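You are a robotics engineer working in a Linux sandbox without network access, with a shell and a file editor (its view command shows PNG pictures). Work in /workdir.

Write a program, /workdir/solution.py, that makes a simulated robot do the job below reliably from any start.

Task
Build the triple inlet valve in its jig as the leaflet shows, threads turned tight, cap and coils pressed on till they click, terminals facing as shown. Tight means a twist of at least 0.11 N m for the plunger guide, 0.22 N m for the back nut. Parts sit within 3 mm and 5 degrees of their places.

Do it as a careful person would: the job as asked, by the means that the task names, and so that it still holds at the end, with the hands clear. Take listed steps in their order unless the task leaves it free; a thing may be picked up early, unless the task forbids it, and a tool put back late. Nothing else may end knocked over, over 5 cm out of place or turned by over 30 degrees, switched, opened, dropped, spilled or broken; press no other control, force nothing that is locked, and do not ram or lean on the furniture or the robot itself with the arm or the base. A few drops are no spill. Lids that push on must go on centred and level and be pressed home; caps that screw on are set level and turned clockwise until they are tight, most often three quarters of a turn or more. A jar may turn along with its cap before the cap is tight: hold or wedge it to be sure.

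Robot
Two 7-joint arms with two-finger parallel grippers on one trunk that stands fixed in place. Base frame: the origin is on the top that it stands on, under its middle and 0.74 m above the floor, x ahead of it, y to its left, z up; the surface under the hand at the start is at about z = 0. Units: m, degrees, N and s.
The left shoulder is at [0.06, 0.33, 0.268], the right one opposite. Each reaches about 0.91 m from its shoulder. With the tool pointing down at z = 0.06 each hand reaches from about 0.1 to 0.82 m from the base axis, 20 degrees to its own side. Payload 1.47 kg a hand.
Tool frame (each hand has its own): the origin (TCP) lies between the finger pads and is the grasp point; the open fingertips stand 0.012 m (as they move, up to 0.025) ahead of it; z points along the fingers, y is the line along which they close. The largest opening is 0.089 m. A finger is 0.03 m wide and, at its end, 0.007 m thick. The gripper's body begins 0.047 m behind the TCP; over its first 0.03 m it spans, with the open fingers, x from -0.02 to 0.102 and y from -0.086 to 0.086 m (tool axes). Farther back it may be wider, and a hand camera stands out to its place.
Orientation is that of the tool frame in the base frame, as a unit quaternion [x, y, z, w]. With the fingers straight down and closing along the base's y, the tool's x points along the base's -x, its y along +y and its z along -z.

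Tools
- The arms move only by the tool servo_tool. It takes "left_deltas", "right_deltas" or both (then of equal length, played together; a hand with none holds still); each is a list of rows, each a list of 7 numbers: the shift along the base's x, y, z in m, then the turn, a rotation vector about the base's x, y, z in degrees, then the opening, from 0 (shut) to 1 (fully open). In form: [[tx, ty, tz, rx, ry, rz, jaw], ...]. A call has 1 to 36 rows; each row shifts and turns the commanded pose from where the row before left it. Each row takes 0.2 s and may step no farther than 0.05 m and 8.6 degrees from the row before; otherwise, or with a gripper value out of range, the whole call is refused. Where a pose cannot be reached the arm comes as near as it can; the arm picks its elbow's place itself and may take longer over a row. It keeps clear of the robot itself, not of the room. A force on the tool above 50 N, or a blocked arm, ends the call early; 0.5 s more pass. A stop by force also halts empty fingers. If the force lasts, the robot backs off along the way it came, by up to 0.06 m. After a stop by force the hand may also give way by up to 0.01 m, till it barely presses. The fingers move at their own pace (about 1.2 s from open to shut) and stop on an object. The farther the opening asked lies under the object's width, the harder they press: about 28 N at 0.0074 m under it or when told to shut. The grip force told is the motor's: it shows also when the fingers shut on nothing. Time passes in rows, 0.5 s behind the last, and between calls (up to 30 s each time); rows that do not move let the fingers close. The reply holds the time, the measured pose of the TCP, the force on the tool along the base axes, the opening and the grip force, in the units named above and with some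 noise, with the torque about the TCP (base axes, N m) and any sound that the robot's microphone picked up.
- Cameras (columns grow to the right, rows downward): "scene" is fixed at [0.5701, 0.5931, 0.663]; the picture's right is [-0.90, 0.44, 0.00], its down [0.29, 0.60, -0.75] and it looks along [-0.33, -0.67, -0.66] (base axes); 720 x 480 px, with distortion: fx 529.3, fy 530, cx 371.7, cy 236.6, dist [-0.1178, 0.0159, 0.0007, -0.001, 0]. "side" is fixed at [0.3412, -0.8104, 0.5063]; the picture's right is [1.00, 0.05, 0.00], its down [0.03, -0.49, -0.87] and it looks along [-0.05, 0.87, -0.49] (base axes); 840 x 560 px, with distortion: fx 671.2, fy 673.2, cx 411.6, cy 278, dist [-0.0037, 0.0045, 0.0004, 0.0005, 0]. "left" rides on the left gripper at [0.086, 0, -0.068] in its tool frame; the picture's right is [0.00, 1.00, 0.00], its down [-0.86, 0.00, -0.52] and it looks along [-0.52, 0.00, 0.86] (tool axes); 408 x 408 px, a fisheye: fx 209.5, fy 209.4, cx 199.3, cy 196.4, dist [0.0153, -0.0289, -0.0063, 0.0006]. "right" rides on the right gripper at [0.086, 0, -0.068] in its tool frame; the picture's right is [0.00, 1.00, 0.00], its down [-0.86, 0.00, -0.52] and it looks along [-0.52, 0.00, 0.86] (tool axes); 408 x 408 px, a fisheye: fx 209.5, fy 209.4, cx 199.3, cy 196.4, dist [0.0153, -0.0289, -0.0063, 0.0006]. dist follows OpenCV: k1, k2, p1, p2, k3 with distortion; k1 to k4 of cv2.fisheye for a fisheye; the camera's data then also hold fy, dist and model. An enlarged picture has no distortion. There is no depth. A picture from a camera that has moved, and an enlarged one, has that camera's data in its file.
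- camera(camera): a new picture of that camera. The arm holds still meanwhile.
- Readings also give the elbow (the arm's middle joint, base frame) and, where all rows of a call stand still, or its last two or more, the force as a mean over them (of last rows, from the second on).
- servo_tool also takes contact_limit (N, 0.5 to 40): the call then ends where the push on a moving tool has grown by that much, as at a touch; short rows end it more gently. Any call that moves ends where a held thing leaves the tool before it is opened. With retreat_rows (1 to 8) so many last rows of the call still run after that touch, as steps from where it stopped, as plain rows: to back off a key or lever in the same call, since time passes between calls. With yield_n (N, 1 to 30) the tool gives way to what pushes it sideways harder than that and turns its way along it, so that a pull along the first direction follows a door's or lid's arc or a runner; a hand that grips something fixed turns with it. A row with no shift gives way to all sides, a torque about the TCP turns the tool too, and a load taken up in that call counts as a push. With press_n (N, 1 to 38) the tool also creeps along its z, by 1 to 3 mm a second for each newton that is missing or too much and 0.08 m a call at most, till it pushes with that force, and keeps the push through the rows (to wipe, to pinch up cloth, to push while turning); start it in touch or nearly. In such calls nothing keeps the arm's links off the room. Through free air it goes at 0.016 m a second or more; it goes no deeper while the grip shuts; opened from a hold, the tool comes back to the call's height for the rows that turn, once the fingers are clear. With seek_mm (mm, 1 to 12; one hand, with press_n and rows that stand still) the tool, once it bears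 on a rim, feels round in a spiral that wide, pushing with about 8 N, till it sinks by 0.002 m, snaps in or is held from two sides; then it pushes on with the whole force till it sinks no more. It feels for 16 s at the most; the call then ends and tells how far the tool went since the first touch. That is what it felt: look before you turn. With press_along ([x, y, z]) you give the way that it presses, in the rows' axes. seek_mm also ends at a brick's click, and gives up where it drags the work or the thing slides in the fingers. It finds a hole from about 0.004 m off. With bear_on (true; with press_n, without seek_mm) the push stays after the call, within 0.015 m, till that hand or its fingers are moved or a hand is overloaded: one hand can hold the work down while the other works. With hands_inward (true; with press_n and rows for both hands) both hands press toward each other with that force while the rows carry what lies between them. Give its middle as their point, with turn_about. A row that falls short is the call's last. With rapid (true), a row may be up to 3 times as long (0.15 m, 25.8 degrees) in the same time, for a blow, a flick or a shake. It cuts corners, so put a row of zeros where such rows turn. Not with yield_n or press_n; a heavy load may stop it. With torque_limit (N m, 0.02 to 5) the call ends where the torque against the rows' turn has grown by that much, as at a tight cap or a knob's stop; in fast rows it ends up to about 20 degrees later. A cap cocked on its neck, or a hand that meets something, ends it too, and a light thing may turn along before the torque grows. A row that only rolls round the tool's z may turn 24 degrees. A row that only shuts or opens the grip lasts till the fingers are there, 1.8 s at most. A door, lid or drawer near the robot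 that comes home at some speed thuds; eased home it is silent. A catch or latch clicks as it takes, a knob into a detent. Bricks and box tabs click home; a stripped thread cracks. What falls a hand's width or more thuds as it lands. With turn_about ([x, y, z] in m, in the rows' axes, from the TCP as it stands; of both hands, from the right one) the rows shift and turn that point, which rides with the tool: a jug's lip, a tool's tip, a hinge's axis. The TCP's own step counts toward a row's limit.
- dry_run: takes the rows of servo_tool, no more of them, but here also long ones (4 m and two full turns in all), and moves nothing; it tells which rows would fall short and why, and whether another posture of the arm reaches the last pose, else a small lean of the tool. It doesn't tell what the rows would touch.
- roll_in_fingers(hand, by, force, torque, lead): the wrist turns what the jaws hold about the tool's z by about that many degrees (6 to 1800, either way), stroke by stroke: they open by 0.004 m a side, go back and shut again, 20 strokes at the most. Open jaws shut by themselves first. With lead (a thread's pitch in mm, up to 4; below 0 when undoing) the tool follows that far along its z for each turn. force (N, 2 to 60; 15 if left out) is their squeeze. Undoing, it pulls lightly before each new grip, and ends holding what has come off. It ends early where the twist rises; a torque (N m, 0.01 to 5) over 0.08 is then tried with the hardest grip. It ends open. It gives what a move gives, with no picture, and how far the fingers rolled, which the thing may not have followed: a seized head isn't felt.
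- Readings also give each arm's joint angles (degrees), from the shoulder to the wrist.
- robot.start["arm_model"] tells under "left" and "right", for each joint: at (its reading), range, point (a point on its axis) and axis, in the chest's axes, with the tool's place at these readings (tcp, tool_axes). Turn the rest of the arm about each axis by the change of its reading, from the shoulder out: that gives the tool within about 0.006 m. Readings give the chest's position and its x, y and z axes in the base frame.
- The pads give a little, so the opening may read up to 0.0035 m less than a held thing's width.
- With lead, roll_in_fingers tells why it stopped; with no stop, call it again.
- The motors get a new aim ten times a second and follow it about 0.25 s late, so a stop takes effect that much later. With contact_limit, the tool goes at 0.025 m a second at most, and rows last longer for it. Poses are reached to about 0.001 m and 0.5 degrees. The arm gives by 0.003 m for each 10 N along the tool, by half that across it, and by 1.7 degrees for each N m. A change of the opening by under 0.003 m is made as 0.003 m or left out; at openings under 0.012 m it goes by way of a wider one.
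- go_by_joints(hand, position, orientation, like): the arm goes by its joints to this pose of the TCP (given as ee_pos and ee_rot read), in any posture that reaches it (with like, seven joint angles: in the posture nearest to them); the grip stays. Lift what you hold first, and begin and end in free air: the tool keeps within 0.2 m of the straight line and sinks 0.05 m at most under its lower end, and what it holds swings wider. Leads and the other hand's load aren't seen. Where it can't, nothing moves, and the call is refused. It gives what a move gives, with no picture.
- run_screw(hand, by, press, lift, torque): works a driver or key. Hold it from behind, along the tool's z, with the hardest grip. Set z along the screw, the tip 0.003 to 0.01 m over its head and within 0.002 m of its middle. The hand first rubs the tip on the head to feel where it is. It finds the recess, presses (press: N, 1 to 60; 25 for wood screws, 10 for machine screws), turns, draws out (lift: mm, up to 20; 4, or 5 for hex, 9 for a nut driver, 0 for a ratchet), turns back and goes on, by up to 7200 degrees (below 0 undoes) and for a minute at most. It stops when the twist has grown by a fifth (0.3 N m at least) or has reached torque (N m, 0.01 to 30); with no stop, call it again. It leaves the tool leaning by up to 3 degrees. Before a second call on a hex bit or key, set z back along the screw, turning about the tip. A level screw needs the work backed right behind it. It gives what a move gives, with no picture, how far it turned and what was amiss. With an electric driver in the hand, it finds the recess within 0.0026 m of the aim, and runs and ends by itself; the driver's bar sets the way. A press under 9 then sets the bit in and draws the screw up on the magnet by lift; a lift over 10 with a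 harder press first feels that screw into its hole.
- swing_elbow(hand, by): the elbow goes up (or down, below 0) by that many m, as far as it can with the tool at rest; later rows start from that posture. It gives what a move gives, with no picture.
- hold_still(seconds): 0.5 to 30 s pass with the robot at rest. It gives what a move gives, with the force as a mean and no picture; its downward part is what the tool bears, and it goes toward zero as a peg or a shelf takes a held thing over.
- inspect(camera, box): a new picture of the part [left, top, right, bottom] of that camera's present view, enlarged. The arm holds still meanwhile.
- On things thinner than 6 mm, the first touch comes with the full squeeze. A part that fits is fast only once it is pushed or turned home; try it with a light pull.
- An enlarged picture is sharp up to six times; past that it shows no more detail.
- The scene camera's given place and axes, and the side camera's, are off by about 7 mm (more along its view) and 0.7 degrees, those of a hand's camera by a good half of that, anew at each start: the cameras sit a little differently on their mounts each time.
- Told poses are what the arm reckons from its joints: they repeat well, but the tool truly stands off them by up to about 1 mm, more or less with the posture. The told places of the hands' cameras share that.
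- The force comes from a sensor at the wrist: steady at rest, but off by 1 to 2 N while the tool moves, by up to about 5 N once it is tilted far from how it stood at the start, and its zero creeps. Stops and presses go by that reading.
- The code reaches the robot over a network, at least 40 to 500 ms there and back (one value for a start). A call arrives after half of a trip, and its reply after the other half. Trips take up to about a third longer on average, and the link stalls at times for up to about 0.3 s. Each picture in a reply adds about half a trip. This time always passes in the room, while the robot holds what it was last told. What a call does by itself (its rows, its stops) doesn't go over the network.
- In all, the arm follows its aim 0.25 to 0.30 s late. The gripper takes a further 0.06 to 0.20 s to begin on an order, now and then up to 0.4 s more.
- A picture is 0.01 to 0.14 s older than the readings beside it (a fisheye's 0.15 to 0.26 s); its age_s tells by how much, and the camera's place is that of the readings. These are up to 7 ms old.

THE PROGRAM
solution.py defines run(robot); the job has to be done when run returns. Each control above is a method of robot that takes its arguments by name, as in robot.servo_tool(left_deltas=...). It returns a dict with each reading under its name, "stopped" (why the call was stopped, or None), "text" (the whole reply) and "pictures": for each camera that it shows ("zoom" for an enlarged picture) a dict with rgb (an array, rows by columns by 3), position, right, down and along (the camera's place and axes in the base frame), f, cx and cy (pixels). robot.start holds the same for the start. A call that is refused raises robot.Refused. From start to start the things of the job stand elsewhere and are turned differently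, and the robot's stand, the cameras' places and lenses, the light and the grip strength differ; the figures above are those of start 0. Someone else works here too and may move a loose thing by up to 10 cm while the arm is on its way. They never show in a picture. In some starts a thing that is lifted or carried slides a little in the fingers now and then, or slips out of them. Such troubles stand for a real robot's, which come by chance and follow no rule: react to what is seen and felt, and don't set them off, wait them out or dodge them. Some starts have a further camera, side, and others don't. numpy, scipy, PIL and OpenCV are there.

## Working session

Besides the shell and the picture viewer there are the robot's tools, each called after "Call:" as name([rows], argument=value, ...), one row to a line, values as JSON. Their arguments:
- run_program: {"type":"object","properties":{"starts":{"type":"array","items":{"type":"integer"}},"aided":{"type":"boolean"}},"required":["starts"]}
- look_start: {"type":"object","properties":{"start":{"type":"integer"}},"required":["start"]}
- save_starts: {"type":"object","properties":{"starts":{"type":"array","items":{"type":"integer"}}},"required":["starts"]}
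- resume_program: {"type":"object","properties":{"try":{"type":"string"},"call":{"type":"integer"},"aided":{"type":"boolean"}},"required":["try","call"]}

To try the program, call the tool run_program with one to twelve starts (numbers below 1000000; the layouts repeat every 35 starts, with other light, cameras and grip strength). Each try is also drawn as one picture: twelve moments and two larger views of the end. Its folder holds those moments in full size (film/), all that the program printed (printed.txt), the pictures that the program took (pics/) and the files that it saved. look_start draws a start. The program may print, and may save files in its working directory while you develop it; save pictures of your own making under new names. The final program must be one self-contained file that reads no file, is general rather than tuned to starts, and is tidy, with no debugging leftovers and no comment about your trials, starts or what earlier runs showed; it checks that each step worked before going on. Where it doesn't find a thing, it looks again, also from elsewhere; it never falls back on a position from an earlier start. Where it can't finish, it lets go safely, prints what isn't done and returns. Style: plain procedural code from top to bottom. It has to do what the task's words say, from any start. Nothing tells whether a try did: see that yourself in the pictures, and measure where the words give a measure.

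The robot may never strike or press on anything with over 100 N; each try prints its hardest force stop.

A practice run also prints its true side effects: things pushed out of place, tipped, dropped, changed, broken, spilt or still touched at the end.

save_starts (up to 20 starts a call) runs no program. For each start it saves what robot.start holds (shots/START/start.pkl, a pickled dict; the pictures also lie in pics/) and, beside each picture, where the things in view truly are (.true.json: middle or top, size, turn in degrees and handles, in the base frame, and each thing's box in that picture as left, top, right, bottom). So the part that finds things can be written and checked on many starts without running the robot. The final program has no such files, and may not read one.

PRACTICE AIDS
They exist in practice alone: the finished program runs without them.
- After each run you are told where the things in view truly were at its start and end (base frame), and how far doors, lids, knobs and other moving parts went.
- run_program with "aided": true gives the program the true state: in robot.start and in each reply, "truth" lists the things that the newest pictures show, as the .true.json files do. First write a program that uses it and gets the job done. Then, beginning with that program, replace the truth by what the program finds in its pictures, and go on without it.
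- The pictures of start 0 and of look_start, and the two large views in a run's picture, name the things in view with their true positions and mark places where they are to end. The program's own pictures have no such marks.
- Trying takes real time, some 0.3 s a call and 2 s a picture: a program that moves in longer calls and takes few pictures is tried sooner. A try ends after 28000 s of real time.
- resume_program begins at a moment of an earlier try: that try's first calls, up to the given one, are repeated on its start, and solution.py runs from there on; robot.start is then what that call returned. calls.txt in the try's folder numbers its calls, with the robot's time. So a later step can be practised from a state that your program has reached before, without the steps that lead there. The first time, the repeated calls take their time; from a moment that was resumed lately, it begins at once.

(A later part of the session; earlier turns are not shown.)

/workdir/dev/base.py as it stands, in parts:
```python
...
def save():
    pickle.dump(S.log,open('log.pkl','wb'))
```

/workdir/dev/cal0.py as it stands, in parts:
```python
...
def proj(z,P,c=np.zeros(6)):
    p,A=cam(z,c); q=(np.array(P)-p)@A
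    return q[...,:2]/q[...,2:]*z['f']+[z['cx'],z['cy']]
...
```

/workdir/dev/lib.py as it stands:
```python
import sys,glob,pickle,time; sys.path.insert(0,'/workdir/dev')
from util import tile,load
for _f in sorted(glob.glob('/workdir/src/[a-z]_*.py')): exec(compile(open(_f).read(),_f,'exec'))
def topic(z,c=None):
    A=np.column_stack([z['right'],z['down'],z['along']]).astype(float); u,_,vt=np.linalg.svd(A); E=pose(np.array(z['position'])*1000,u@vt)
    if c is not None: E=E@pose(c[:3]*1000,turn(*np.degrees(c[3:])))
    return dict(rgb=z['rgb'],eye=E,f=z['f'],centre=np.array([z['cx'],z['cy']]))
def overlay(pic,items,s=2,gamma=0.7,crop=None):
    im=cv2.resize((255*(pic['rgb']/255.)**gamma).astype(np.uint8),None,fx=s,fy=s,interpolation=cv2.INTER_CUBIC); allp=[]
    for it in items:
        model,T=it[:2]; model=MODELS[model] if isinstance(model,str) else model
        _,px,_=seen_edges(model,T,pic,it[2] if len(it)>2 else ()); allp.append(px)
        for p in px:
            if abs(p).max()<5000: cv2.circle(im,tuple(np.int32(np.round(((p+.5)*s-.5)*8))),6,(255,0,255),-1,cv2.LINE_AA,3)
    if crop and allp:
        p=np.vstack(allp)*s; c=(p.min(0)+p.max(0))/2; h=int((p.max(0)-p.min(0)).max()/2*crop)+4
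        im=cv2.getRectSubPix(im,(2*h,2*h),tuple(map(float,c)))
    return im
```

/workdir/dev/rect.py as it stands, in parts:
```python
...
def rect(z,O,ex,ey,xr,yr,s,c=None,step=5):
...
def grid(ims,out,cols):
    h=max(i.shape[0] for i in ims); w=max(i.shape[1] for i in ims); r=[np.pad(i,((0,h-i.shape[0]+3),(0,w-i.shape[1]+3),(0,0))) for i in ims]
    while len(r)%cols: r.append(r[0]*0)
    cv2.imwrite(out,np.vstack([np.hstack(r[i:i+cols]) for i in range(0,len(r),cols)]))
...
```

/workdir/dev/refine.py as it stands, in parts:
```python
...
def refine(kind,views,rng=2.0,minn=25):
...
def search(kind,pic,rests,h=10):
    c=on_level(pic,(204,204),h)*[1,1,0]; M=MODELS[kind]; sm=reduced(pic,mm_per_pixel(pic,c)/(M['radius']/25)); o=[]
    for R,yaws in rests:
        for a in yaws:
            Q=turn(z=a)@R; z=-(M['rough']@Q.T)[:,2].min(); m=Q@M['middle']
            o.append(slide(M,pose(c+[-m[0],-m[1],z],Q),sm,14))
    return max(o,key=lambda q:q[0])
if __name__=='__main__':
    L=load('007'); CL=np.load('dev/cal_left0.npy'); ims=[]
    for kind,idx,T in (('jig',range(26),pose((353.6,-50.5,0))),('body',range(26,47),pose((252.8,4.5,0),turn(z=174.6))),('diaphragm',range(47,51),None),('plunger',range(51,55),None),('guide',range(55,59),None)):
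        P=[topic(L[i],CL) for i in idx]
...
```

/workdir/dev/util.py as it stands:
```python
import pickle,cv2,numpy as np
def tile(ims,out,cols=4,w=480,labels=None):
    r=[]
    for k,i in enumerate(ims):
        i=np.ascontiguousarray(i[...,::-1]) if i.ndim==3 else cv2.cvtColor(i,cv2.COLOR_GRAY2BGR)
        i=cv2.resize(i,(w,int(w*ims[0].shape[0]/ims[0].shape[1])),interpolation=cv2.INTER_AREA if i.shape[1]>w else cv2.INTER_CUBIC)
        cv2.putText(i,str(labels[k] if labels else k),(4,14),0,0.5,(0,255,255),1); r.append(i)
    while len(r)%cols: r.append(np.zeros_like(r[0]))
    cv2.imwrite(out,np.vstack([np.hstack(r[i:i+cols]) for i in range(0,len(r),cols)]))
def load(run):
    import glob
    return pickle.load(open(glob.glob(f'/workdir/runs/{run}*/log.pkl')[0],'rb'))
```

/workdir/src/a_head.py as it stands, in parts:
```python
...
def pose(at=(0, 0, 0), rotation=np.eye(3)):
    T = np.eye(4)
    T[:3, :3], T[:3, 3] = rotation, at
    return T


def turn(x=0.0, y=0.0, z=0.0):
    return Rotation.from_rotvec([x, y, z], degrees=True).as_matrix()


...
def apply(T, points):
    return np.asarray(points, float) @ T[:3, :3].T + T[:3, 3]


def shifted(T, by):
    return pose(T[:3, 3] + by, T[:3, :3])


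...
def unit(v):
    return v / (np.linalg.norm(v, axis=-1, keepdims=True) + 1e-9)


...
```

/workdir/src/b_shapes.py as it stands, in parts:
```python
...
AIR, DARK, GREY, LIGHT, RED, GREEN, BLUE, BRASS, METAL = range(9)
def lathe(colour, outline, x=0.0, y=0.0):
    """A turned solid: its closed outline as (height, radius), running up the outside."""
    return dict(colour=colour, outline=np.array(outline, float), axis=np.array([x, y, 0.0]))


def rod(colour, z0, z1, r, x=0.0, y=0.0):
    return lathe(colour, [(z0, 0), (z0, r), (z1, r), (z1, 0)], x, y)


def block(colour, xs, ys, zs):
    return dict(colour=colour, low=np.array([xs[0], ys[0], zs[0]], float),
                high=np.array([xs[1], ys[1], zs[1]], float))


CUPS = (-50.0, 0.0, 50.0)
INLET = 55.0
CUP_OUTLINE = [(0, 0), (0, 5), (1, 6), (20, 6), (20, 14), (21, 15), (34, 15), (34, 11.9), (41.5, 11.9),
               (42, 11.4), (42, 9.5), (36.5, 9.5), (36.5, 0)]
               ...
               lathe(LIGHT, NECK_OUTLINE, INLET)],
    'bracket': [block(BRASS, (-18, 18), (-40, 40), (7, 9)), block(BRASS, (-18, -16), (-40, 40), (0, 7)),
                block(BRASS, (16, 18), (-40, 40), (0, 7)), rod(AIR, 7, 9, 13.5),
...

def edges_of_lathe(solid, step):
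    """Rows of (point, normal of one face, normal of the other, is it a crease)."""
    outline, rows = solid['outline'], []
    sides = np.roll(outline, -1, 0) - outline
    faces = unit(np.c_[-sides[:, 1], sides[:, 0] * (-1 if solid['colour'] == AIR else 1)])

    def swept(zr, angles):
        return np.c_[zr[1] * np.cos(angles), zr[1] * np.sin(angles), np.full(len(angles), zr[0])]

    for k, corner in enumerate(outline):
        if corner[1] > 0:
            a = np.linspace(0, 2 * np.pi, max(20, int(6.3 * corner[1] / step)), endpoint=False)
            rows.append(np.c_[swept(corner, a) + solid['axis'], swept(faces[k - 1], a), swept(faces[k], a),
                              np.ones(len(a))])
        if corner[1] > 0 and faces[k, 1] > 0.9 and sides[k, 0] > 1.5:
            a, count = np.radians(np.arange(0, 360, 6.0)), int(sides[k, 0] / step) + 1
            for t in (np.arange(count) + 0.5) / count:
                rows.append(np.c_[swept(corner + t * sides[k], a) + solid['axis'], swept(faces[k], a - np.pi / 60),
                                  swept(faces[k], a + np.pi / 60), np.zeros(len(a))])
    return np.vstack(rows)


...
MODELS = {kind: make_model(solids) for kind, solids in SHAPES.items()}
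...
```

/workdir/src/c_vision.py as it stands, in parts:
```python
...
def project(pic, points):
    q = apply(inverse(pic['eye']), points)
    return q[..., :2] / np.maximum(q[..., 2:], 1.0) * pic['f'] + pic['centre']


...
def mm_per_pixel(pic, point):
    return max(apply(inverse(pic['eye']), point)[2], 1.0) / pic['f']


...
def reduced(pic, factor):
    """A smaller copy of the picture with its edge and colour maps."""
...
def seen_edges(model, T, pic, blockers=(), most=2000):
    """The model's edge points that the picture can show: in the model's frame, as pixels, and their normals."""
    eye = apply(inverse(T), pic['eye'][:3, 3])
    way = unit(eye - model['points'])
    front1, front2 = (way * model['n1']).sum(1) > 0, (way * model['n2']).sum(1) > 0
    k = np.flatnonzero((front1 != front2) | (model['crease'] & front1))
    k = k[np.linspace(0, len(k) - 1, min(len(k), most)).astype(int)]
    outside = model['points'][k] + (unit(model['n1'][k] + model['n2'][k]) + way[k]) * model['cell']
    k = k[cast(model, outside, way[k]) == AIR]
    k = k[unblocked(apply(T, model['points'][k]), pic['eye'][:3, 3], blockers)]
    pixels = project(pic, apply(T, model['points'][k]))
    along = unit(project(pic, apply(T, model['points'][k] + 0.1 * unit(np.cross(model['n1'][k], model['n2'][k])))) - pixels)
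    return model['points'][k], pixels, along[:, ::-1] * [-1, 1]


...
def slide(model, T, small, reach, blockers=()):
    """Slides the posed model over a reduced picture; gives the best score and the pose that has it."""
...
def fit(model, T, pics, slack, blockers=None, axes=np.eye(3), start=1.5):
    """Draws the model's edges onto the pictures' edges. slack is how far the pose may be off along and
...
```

View /workdir/dev/a.png

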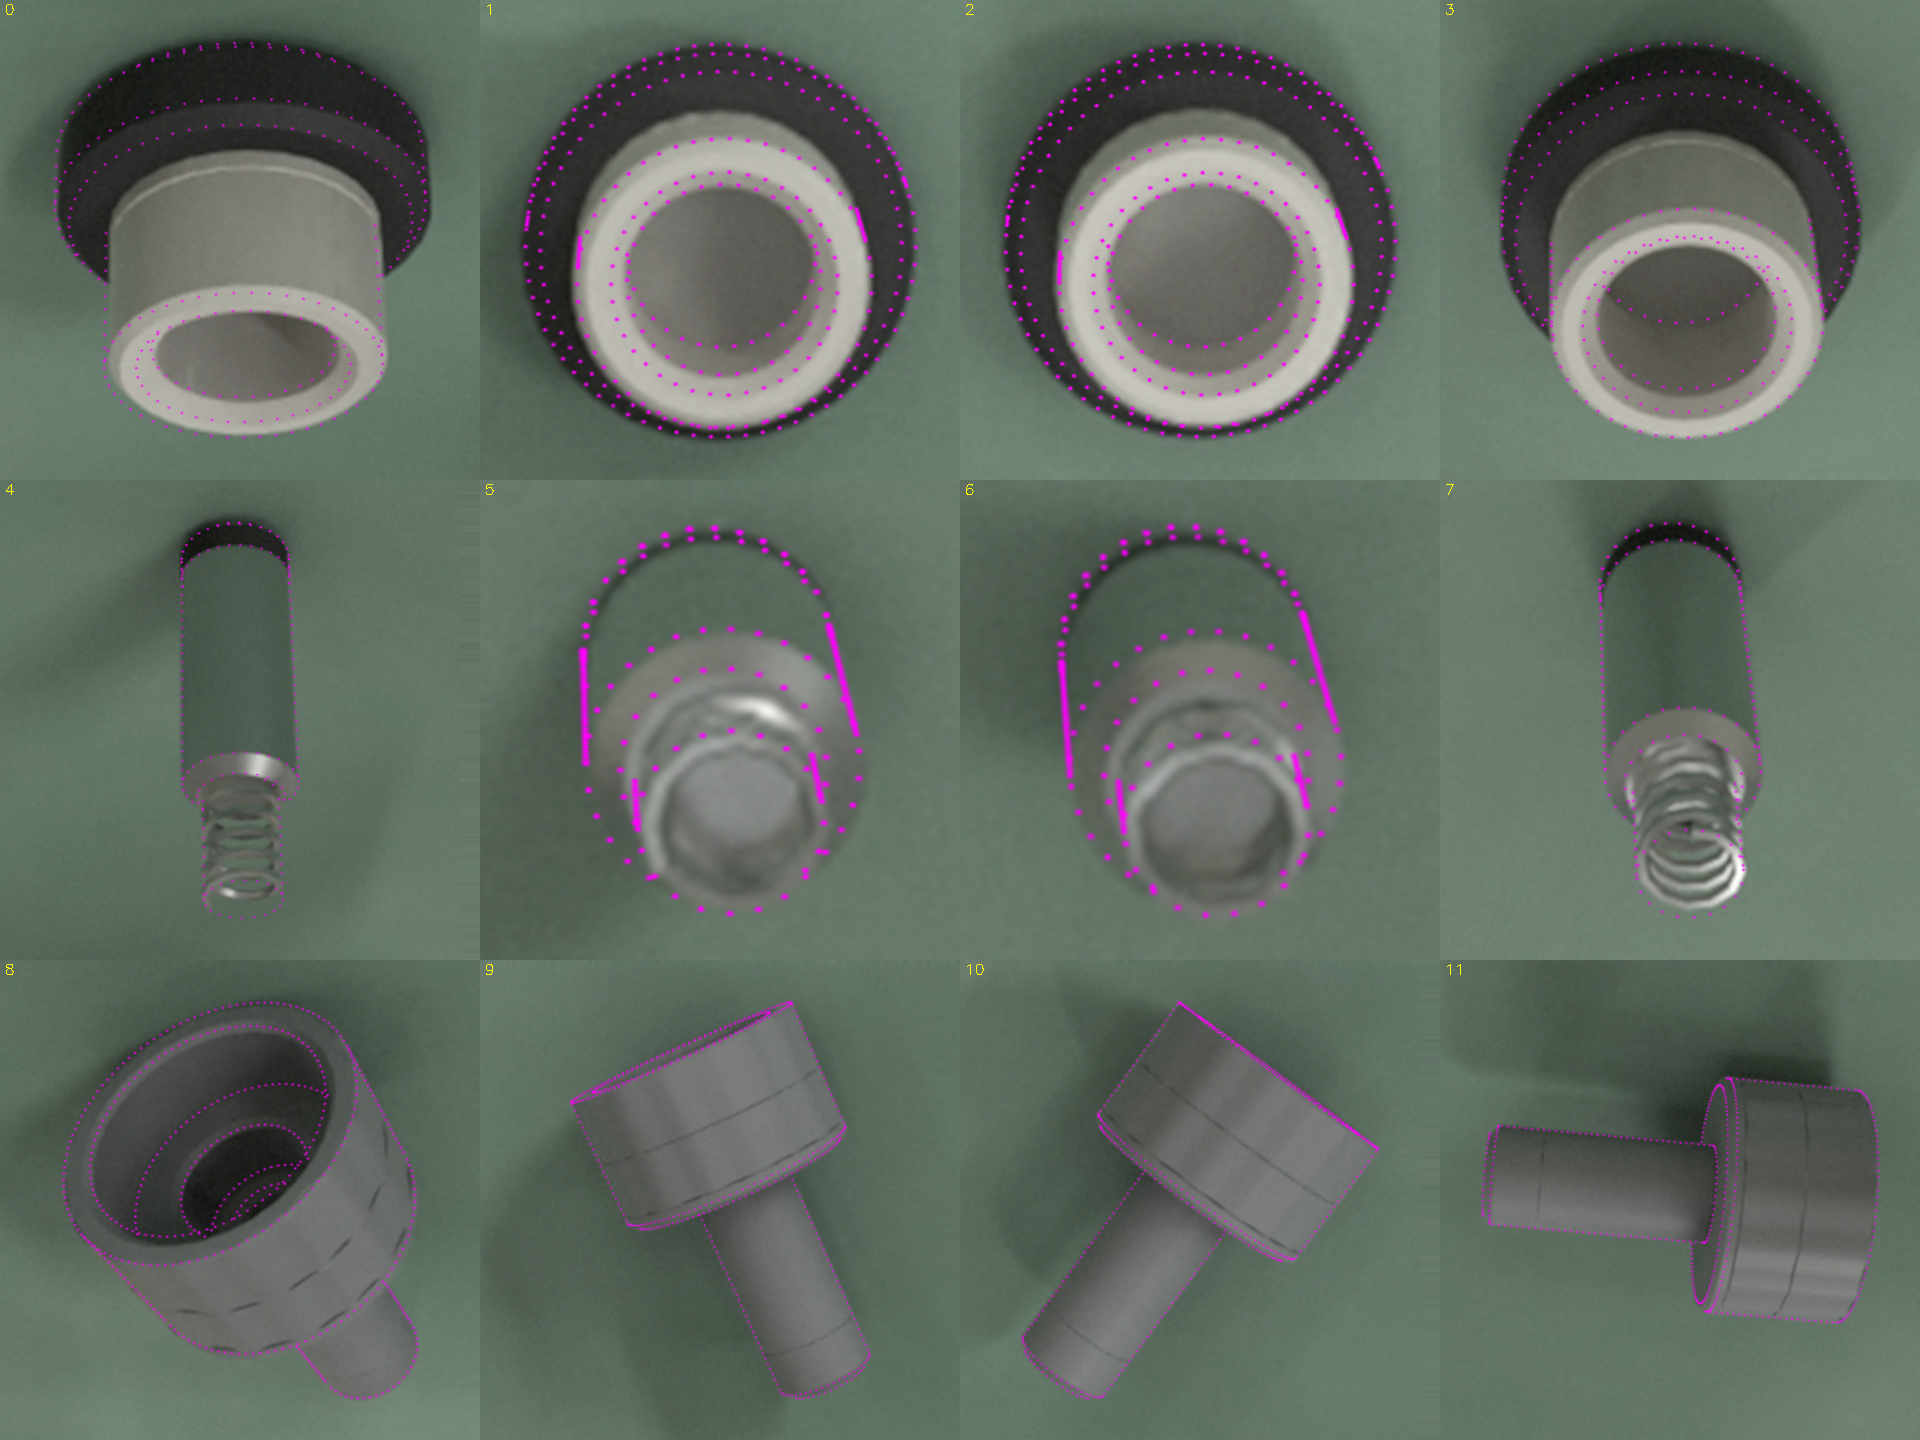

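```bash
cd /workdir; python3 - <<'E'
import re
s=open('src/b_shapes.py').read()
a=s.index('CUP_OUTLINE'); b=s.index("    'bracket'")
s=s[:a]+'''CUP_OUTLINE = [(0, 0), (0, 5), (1, 6), (22, 6), (22, 14.2), (23, 15.1), (34, 15.1), (34, 11.6), (41.9, 11.5),
               (41.8, 9.5), (36.2, 9.5), (36.2, 0)]
NECK_OUTLINE = [(44, 9.4), (44, 12.8), (52.9, 12.5), (61.5, 12.6), (61.7, 9.45)]
SHAPES = {
    'jig': [block(GREY, (-39.7, 84.6), (-99.6, 99.6), (0, 5.7)), block(GREY, (-14.1, 14.1), (-68, 68), (6, 30)),
            rod(GREY, 6, 30, 12, INLET), rod(AIR, 6, 29.2, 4.4, INLET), rod(AIR, 29.2, 30, 5.2, INLET)]
           + [rod(AIR, 7, 30, 6.3, 0, y) for y in CUPS],
    'stand': [block(DARK, (-18, 18), (-60, 60), (0, 12))] + [rod(AIR, 2, 12, 4.5, 0, y) for y in (-40, 0, 40)],
    'body': [lathe(LIGHT, CUP_OUTLINE, 0, y) for y in CUPS] + [rod(DARK, 35.7, 36.5, 2.85, 0, y) for y in CUPS]
            + [block(LIGHT, (-6.9, 6.9), (-50, 50), (23.3, 33)), block(LIGHT, (0, INLET), (-7.9, 7.9), (23.3, 33)),
               block(LIGHT, (INLET - 14.9, INLET + 14.9), (-14.9, 14.9), (22.5, 44)), rod(LIGHT, 0, 22.5, 4, INLET),
               lathe(LIGHT, NECK_OUTLINE, INLET)],
'''+s[b:]
a=s.index("    'diaphragm'"); b=s.index("    'coil'")
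s=s[:a]+'''    'diaphragm': [lathe(DARK, [(0, 0), (0, 8.2), (1.2, 9.05), (4.3, 9.05), (5.2, 8), (5.2, 0)]),
                  lathe(LIGHT, [(5.2, 0), (5.2, 6.5), (13, 6.5), (12.8, 4.3), (6.8, 4.3), (6.8, 0)])],
    'plunger': [lathe(METAL, [(0, 0), (0, 3), (1, 4), (21, 4), (22, 2.9), (22, 0)]), rod(DARK, 1, 3.1, 4),
                rod(METAL, 22, 29.6, 2.5)],
    'guide': [lathe(GREY, [(0, 13.1), (0, 15.3), (16.3, 15.4), (18, 14.5), (18, 6.45), (45.8, 6.5), (47, 5.2),
                           (47, 0), (44, 0), (44, 4.5), (16, 4.5), (16, 6.8), (9, 6.8), (9, 12.5), (0.8, 12.4)])],
'''+s[b:]
open('src/b_shapes.py','w').write(s)
s=open('src/c_vision.py').read()
s=s.replace("""    outside = model['points'][k] + (unit(model['n1'][k] + model['n2'][k]) + way[k]) * model['cell']
""","""    outward = unit(model['n1'][k] + model['n2'][k] * np.where(front2[k], 1, 0.3)[:, None])
    outside = model['points'][k] + (outward + 1.5 * way[k]) * model['cell']
""")
s=s.replace("unit(model['n1'][k] + model['n2'][k] * np.where(front2[k], 1, 0.3)[:, None])","unit(model['n1'][k] * front1[k, None] + model['n2'][k] * front2[k, None])")
open('src/c_vision.py','w').write(s)
E
cat > dev/t2.py <<'E'
exec(open('/workdir/dev/refine.py').read().split("if __name__")[0])
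L=load('007'); sets={'coil':range(67,71),'limiter':range(71,75),'bracket':range(75,79),'filter':range(79,83),'nut':range(83,87),'cap':range(87,88)}
up=lambda y:[(np.eye(3),y)]
yaws={'coil':range(0,360,10),'bracket':range(0,180,6),'filter':range(0,180,12)}
c=np.zeros(6); Ts={}
for it in range(4):
    obs=[]
    for k,idx in sets.items():
        for i in idx:
            p=topic(L[i],c)
            if it==0:
                sc,T=search(k,p,up(yaws.get(k,[0])))
                if k=='cap': sc,T=slide(MODELS[k],pose((122,-253,0)),reduced(p,.2),10)
            else: T=Ts[k]
            T,s,m=fit(MODELS[k],T,[p],(3,3,0,0,0,3),start=1.0); obs.append((k,i,m[0]))
            if it==0 and i==idx[min(1,len(idx)-1)]: Ts[k]=T
    ks=list(sets)
    def TT(x,k): j=6+3*ks.index(k); return shifted(Ts[k]@pose((0,0,0),turn(z=x[j+2])),[x[j],x[j+1],0])
    def res(x):
        o=[x[6:]*1e-3]
        for k,i,(pts,px,nr,w) in obs:
            if it==0 and k not in('limiter','nut'): continue
            p=topic(L[i],x[:6]*1e-3); o.append(((project(p,apply(TT(x,k),pts))-px)*nr).sum(1)*w*mm_per_pixel(p,Ts[k][:3,3]))
        return np.concatenate(o+[x[:6]*.05])
    o=least_squares(res,np.r_[c*1e3,np.zeros(18)],loss='soft_l1',f_scale=.2); Ts={k:TT(o.x,k) for k in ks}; c=o.x[:6]*1e-3; print(o.x[:6].round(2),o.fun.std())
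    if it==0: Ts={k:(search(k,topic(L[sets[k][1]],c),up(yaws.get(k,[0])))[1] if k!='cap' else slide(MODELS[k],pose((122,-253,0)),reduced(topic(L[87],c),.2),10)[1]) for k in ks}
np.save('dev/cal_right0.npy',c); ims=[]
for k,idx in sets.items():
    refine(k,[(topic(L[i],c),Ts[k]) for i in idx],minn=12,rng=1.5); print(Ts[k][:3,3].round(1))
    ims+=[overlay(topic(L[i],c),[(k,Ts[k])],crop=1.2) for i in ([idx[0],idx[1],idx[3]] if len(idx)>1 else idx)]
tile(ims,'dev/a.png',cols=6,w=330)
E
python3 dev/t2.py
```

```text
[-0.31 -4.27  7.83 -9.02 -4.91  3.25] 0.21859116495271347
[-0.98 -3.65  8.69 -4.05 -3.6   3.93] 0.14964144575568047
[-0.99 -3.5   8.94 -3.14 -3.63  0.91] 0.12831659190927702
[-1.   -3.51  9.01 -3.16 -3.61  0.12] 0.1257911787172116
coil r7.2>6.9 z0>0.7 n52 0.44>0.49 | r7.2>7.1 z26>26.1 n224 0.46>0.50 | x-27.5>-27.5 y-4.2>-4.3 n26 0.58>0.75 | x-27.5>-27.5 y3.4>3.6 n26 0.43>0.78 | x-19.7>-19.5 y-9>-8.1 n52 0.01>0.55 | x-19.7>-19.2 y9>9.1 n17 0.12>0.69 | x-15>-14.3 y-14>-14.0 n72 0.06>0.56 | x-15>-15.1 y-9>-8.8 n17 0.15>0.84 | x-15>-14.4 y14>13.4 n30 0.00>0.92 | x-12.4>-11.6 y-15.5>-15.6 n132 0.21>0.39 | x12.4>13.4 y-15.5>-15.1 n132 0.29>0.49 | x12.4>12.3 y15.5>14.9 n15 0.08>0.66 | x15>13.7 y-14>-15.3 n93 0.15>0.58 | x15>15.1 y14>13.0 n60 0.06>0.83 | y-15.5>-15.3 z0>-0.1 n128 0.36>0.68 | y-15.5>-15.4 z26>25.9 n128 0.61>0.69 | y-14>-13.9 z1.2>2.1 n15 0.17>0.43 | y-14>-13.5 z24.8>24.3 n22 0.38>0.53 | y-9>-8.8 z10>9.7 n13 0.42>0.58 | y-9>-8.3 z23>21.9 n20 0.28>0.71 | y-4.2>-4.3 z14>13.0 n26 0.16>0.73 | y-4.2>-3.7 z20>20.4 n32 0.21>0.88 | y-3.4>-3.7 z20>20.4 n33 0.37>0.87 | y3.4>3.6 z14>13.2 n26 0.68>0.79 | y3.4>4.4 z20>19.7 n32 0.64>0.92 | y4.2>4.4 z20>19.8 n32 0.61>0.92 | y9>8.8 z23>22.8 n21 0.33>0.70 | y14>13.8 z24.8>24.0 n21 0.10>0.53 | y15.5>15.3 z26>26.1 n128 0.57>0.71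 | z1.2>2.6 x15>15.0 n72 0.35>0.79 | z10>9.9 x-19.7>-19.4 n16 0.12>0.81 | z20>19.8 x-27.5>-27.5 n16 0.53>0.74 | z23>23.1 x-19.7>-19.5 n92 0.48>0.65 | z23>23.0 x-15>-15.2 n23 0.33>0.92 | z24.8>24.8 x-15>-14.5 n144 0.47>0.65 | z24.8>24.3 x15>15.1 n143 0.21>0.62 | z26>26.3 x-12.4>-11.6 n156 0.29>0.77 | z26>26.1 x12.4>12.2 n156 0.44>0.83
[ 420.4 -201.8    0. ]
limiter r4.2>4.5 z11>11.3 n132 0.28>0.60 | r8>8.0 z0>0.1 n13 0.81>0.94 | r8>9.0 z11>10.6 n248 0.44>0.50 | r9>9.1 z1>1.0 n125 0.52>0.54 | r9>9.1 z10>10.1 n258 0.50>0.52 | wall9>8.9 0>0.0 n96 0.45>0.48
[ 435.  -275.4    0. ]
bracket r2.5>1.6 z7>8.5 n75 0.18>0.30 | r2.5>1.7 z9>9.3 n160 0.20>0.37 | r13.5>13.7 z7>8.5 n177 0.31>0.73 | r13.5>13.6 z9>8.8 n308 0.68>0.84 | x-18>-17.8 y-40>-39.9 n27 0.43>0.89 | x-18>-18.0 y40>39.7 n18 0.66>0.93 | x18>17.7 y-40>-39.8 n18 0.28>0.75 | x18>17.9 y40>40.1 n18 0.85>0.92 | y-40>-39.2 z7>7.8 n37 0.86>0.98 | y-40>-39.9 z9>8.7 n132 0.70>0.98 | y40>40.0 z9>8.8 n132 0.86>0.94 | z0>0.5 x-18>-18.0 n146 0.71>0.90 | z0>-0.2 x-16>-16.2 n24 0.91>0.92 | z0>0.0 x16>16.2 n18 0.71>0.93 | z0>0.1 x18>17.9 n146 0.71>0.80 | z7>6.8 x-18>-18.1 n292 0.68>0.93 | z7>6.4 x18>18.0 n292 0.72>0.92 | z9>9.0 x-18>-17.9 n292 0.74>0.79 | z9>8.8 x18>18.0 n292 0.80>0.88
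[ 328.3 -310.7    0. ]
filter r9>9.1 z1.5>2.3 n125 0.66>0.82 | r9>9.0 z14>14.2 n264 0.63>0.67 | wall9>9.0 0>0.0 n128 0.62>0.62 | x-6.2>-7.1 y-1.5>-1.7 n48 0.27>0.52 | x-6.2>-5.7 y1.5>1.4 n12 0.40>0.70 | x6.2>6.4 y-1.5>-0.9 n48 0.28>0.53 | x6.2>6.5 y1.5>1.3 n36 0.41>0.64 | y-1.5>-2.2 z14>14.8 n64 0.65>0.81 | y-1.5>-1.5 z23>24.1 n64 0.29>0.50 | y1.5>2.5 z23>21.5 n64 0.57>0.68 | z14>15.0 x6.2>7.7 n12 0.58>0.91 | z23>23.4 x-6.2>-6.6 n16 0.46>0.66 | z23>23.3 x6.2>6.4 n16 0.18>0.66
[ 296.7 -184.9    0. ]
nut r13>12.9 z0>0.4 n219 0.35>0.38 | r13>13.0 z8>8.6 n408 0.22>0.29 | r18.1>18.6 z0>0.1 n221 0.33>0.47 | r18.1>18.8 z8>6.5 n568 0.23>0.40 | wall18.1>18.8 0>0.0 n88 0.12>0.47
[ 249.  -314.2    0. ]
cap r14>15.4 z18>17.6 n110 0.33>0.78 | r15>15.1 z0>0.4 n54 0.65>0.75 | r15>15.4 z17>17.6 n118 0.35>0.77 | wall15>15.2 0>0.0 n44 0.49>0.65
[ 125.7 -251.     0. ]
```

View /workdir/dev/a.png

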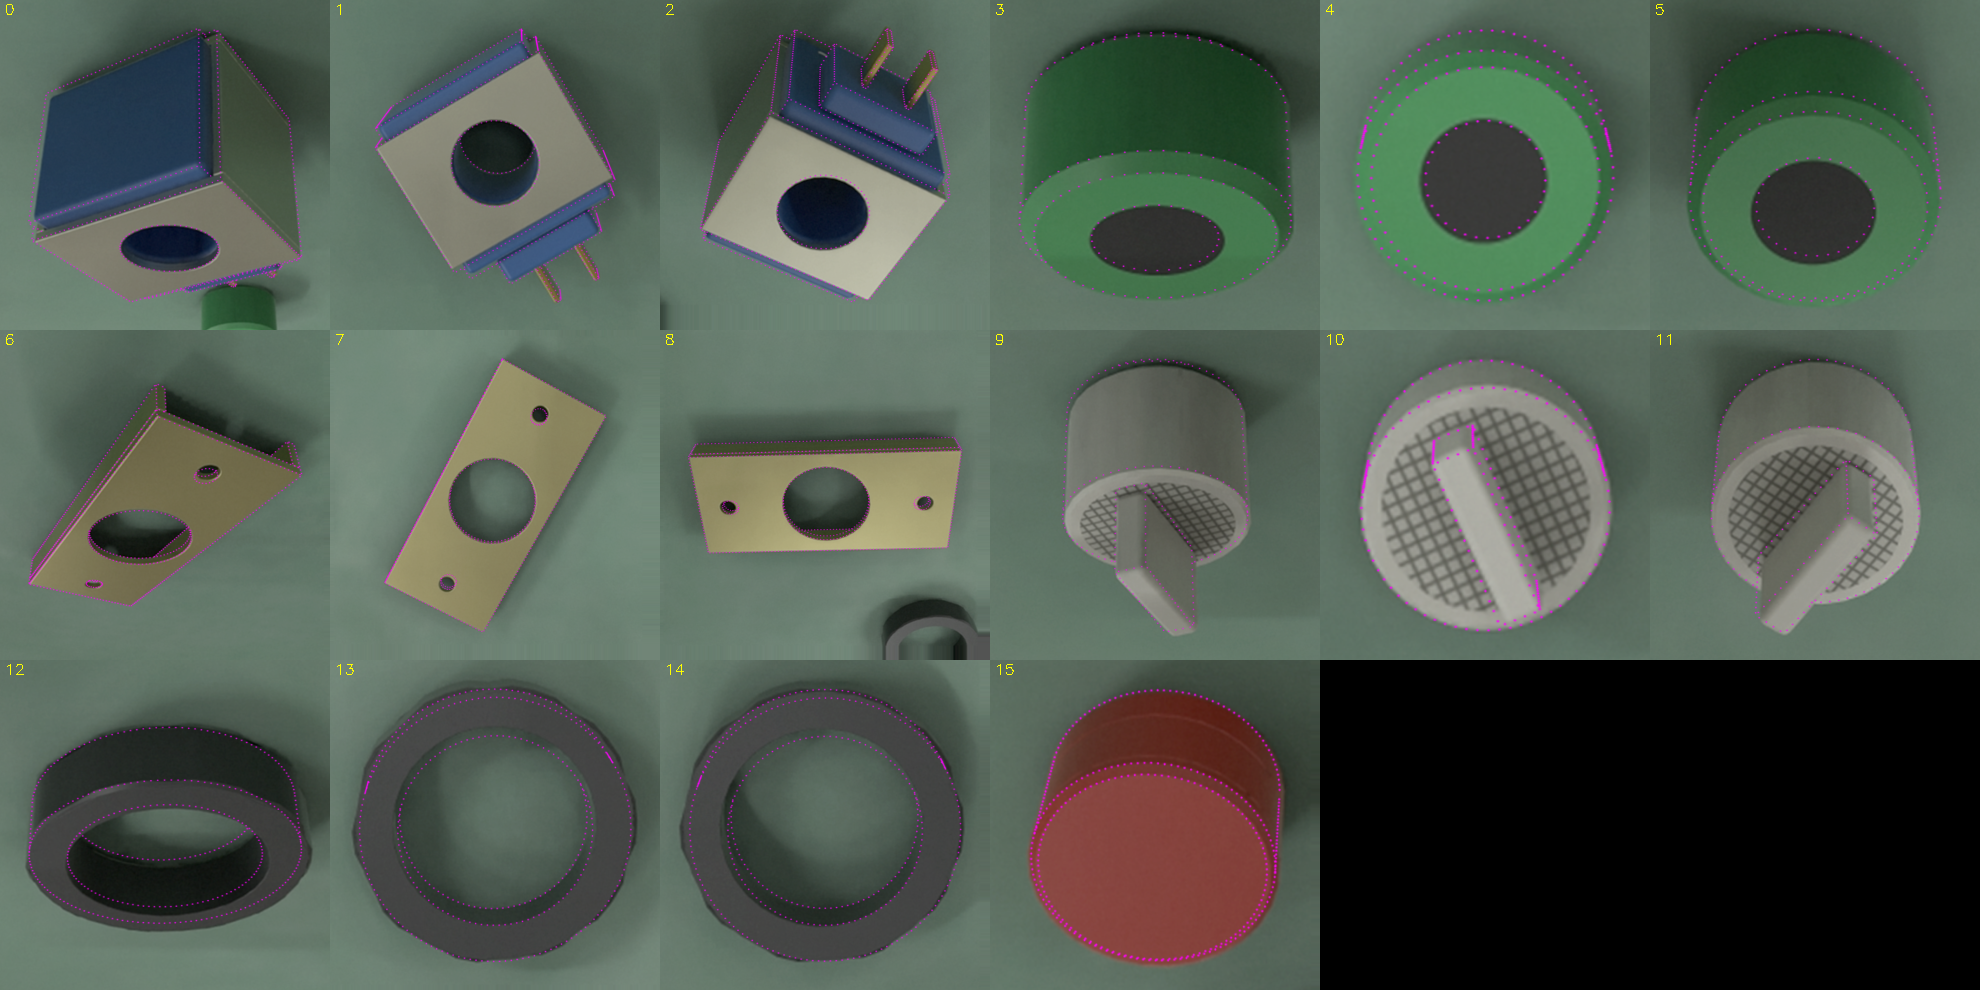

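```bash
cd /workdir; python3 - <<'E'
s=open('src/b_shapes.py').read()
a=s.index("    'bracket'"); b=s.index("    'diaphragm'")
s=s[:a]+'''    'bracket': [block(BRASS, (-17.95, 17.95), (-39.95, 39.95), (7, 9)), block(BRASS, (-18, -16.1), (-40, 40), (0, 7)),
                block(BRASS, (16.1, 18), (-40, 40), (0, 7)), rod(AIR, 7, 9, 13.6),
                rod(AIR, 7, 9, 2.5, 0, -31), rod(AIR, 7, 9, 2.5, 0, 31)],
    'nut': [lathe(DARK, [(0, 13), (0, 18.5), (8.8, 18.5), (8.8, 13)])],
    'limiter': [lathe(GREEN, [(0, 0), (0, 8), (1, 9), (10, 9), (11, 8), (11, 0)]),
                rod(DARK, 10.5, 11.1, 4.5), rod(DARK, 0, 0.5, 4.5)],
    'filter': [lathe(LIGHT, [(0, 0), (0, 7.4), (2, 9), (14, 9), (14, 0)]),
               block(LIGHT, (-6.4, 6.4), (-1.5, 1.5), (14, 23))],
    'cap': [lathe(RED, [(0, 13), (0, 15.2), (18, 15.2), (19, 14.2), (19, 0), (17, 0), (17, 13)])],
'''+s[b:]
a=s.index("    'coil'"); b=s.index("}\n\n\ndef edges_of_lathe")
s=s[:a]+'''    'coil': [block(BLUE, (-14.8, 14.8), (-13.7, 13.7), (2, 24.5)), block(METAL, (-12, 12), (-15.4, 15.4), (0, 26)),
             block(BLUE, (-19.4, -14.8), (-8.7, 8.7), (10, 22.9)), block(BRASS, (-27.5, -19.4), (-4.4, -3.6), (13.6, 20)),
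             block(BRASS, (-27.5, -19.4), (3.6, 4.4), (13.6, 20)), rod(AIR, 0, 26, 7.05)],
'''+s[b:]
open('src/b_shapes.py','w').write(s)
E
cat > dev/t3.py <<'E'
import sys; sys.path.insert(0,'/workdir/dev')
from rect import *
import pickle
c=[]
for k in range(35):
    s=pickle.load(open(f'shots/{k}/start.pkl','rb'))
    for n,z in s['pictures'].items():
        if n in('side','scene'): p=np.array(z['position']); c.append((abs(p[0])/abs(p[1])+abs(p[2]-.2),k,n,p.round(2).tolist()))
print(sorted(c)[:5])
ims=[]
s=pickle.load(open('shots/0/start.pkl','rb')); z=s['pictures']['side']
ims.append(rect(z,(0,0,0),(1,0,0),(0,0,1),(-200,150),(-30,420),2,step=25))
ims.append(rect(z,(60,-330,0),(.87,.5,0),(0,0,1),(-150,150),(-30,420),2,step=25))
L=load('007'); CL=np.load('dev/cal_left0.npy')
ims.append(rect(L[64],(0,0,90),(1,0,0),(0,1,0),(-150,150),(-150,150),2,c=CL,step=25))
grid(ims,'dev/a.png',3)
from cal0 import back
from scipy.optimize import least_squares
import cal0
for uvs in ([(63,(953-1120+1120-840)*1.457,(623-560)*1.457),(64,(1298-1120)*1.457,(626-560)*1.457)],):
    print(least_squares(lambda P:np.concatenate([cal0.proj(L[i],P,CL)-(u,v) for i,u,v in uvs]),[.06,0,.08]).x)
E
python3 dev/t3.py
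```

```text
[(np.float64(0.20899884300630228), 6, 'side', [-0.04, -1.06, 0.38]), (np.float64(0.41094404043240207), 16, 'side', [0.1, 0.71, 0.47]), (np.float64(0.4132948420570731), 26, 'side', [0.09, -0.66, 0.48]), (np.float64(0.4236623691828101), 5, 'side', [-0.23, -0.9, 0.36]), (np.float64(0.44552392947103275), 22, 'side', [-0.3, -1.59, 0.46])]
[0.0709679  0.02362319 0.10450991]
```

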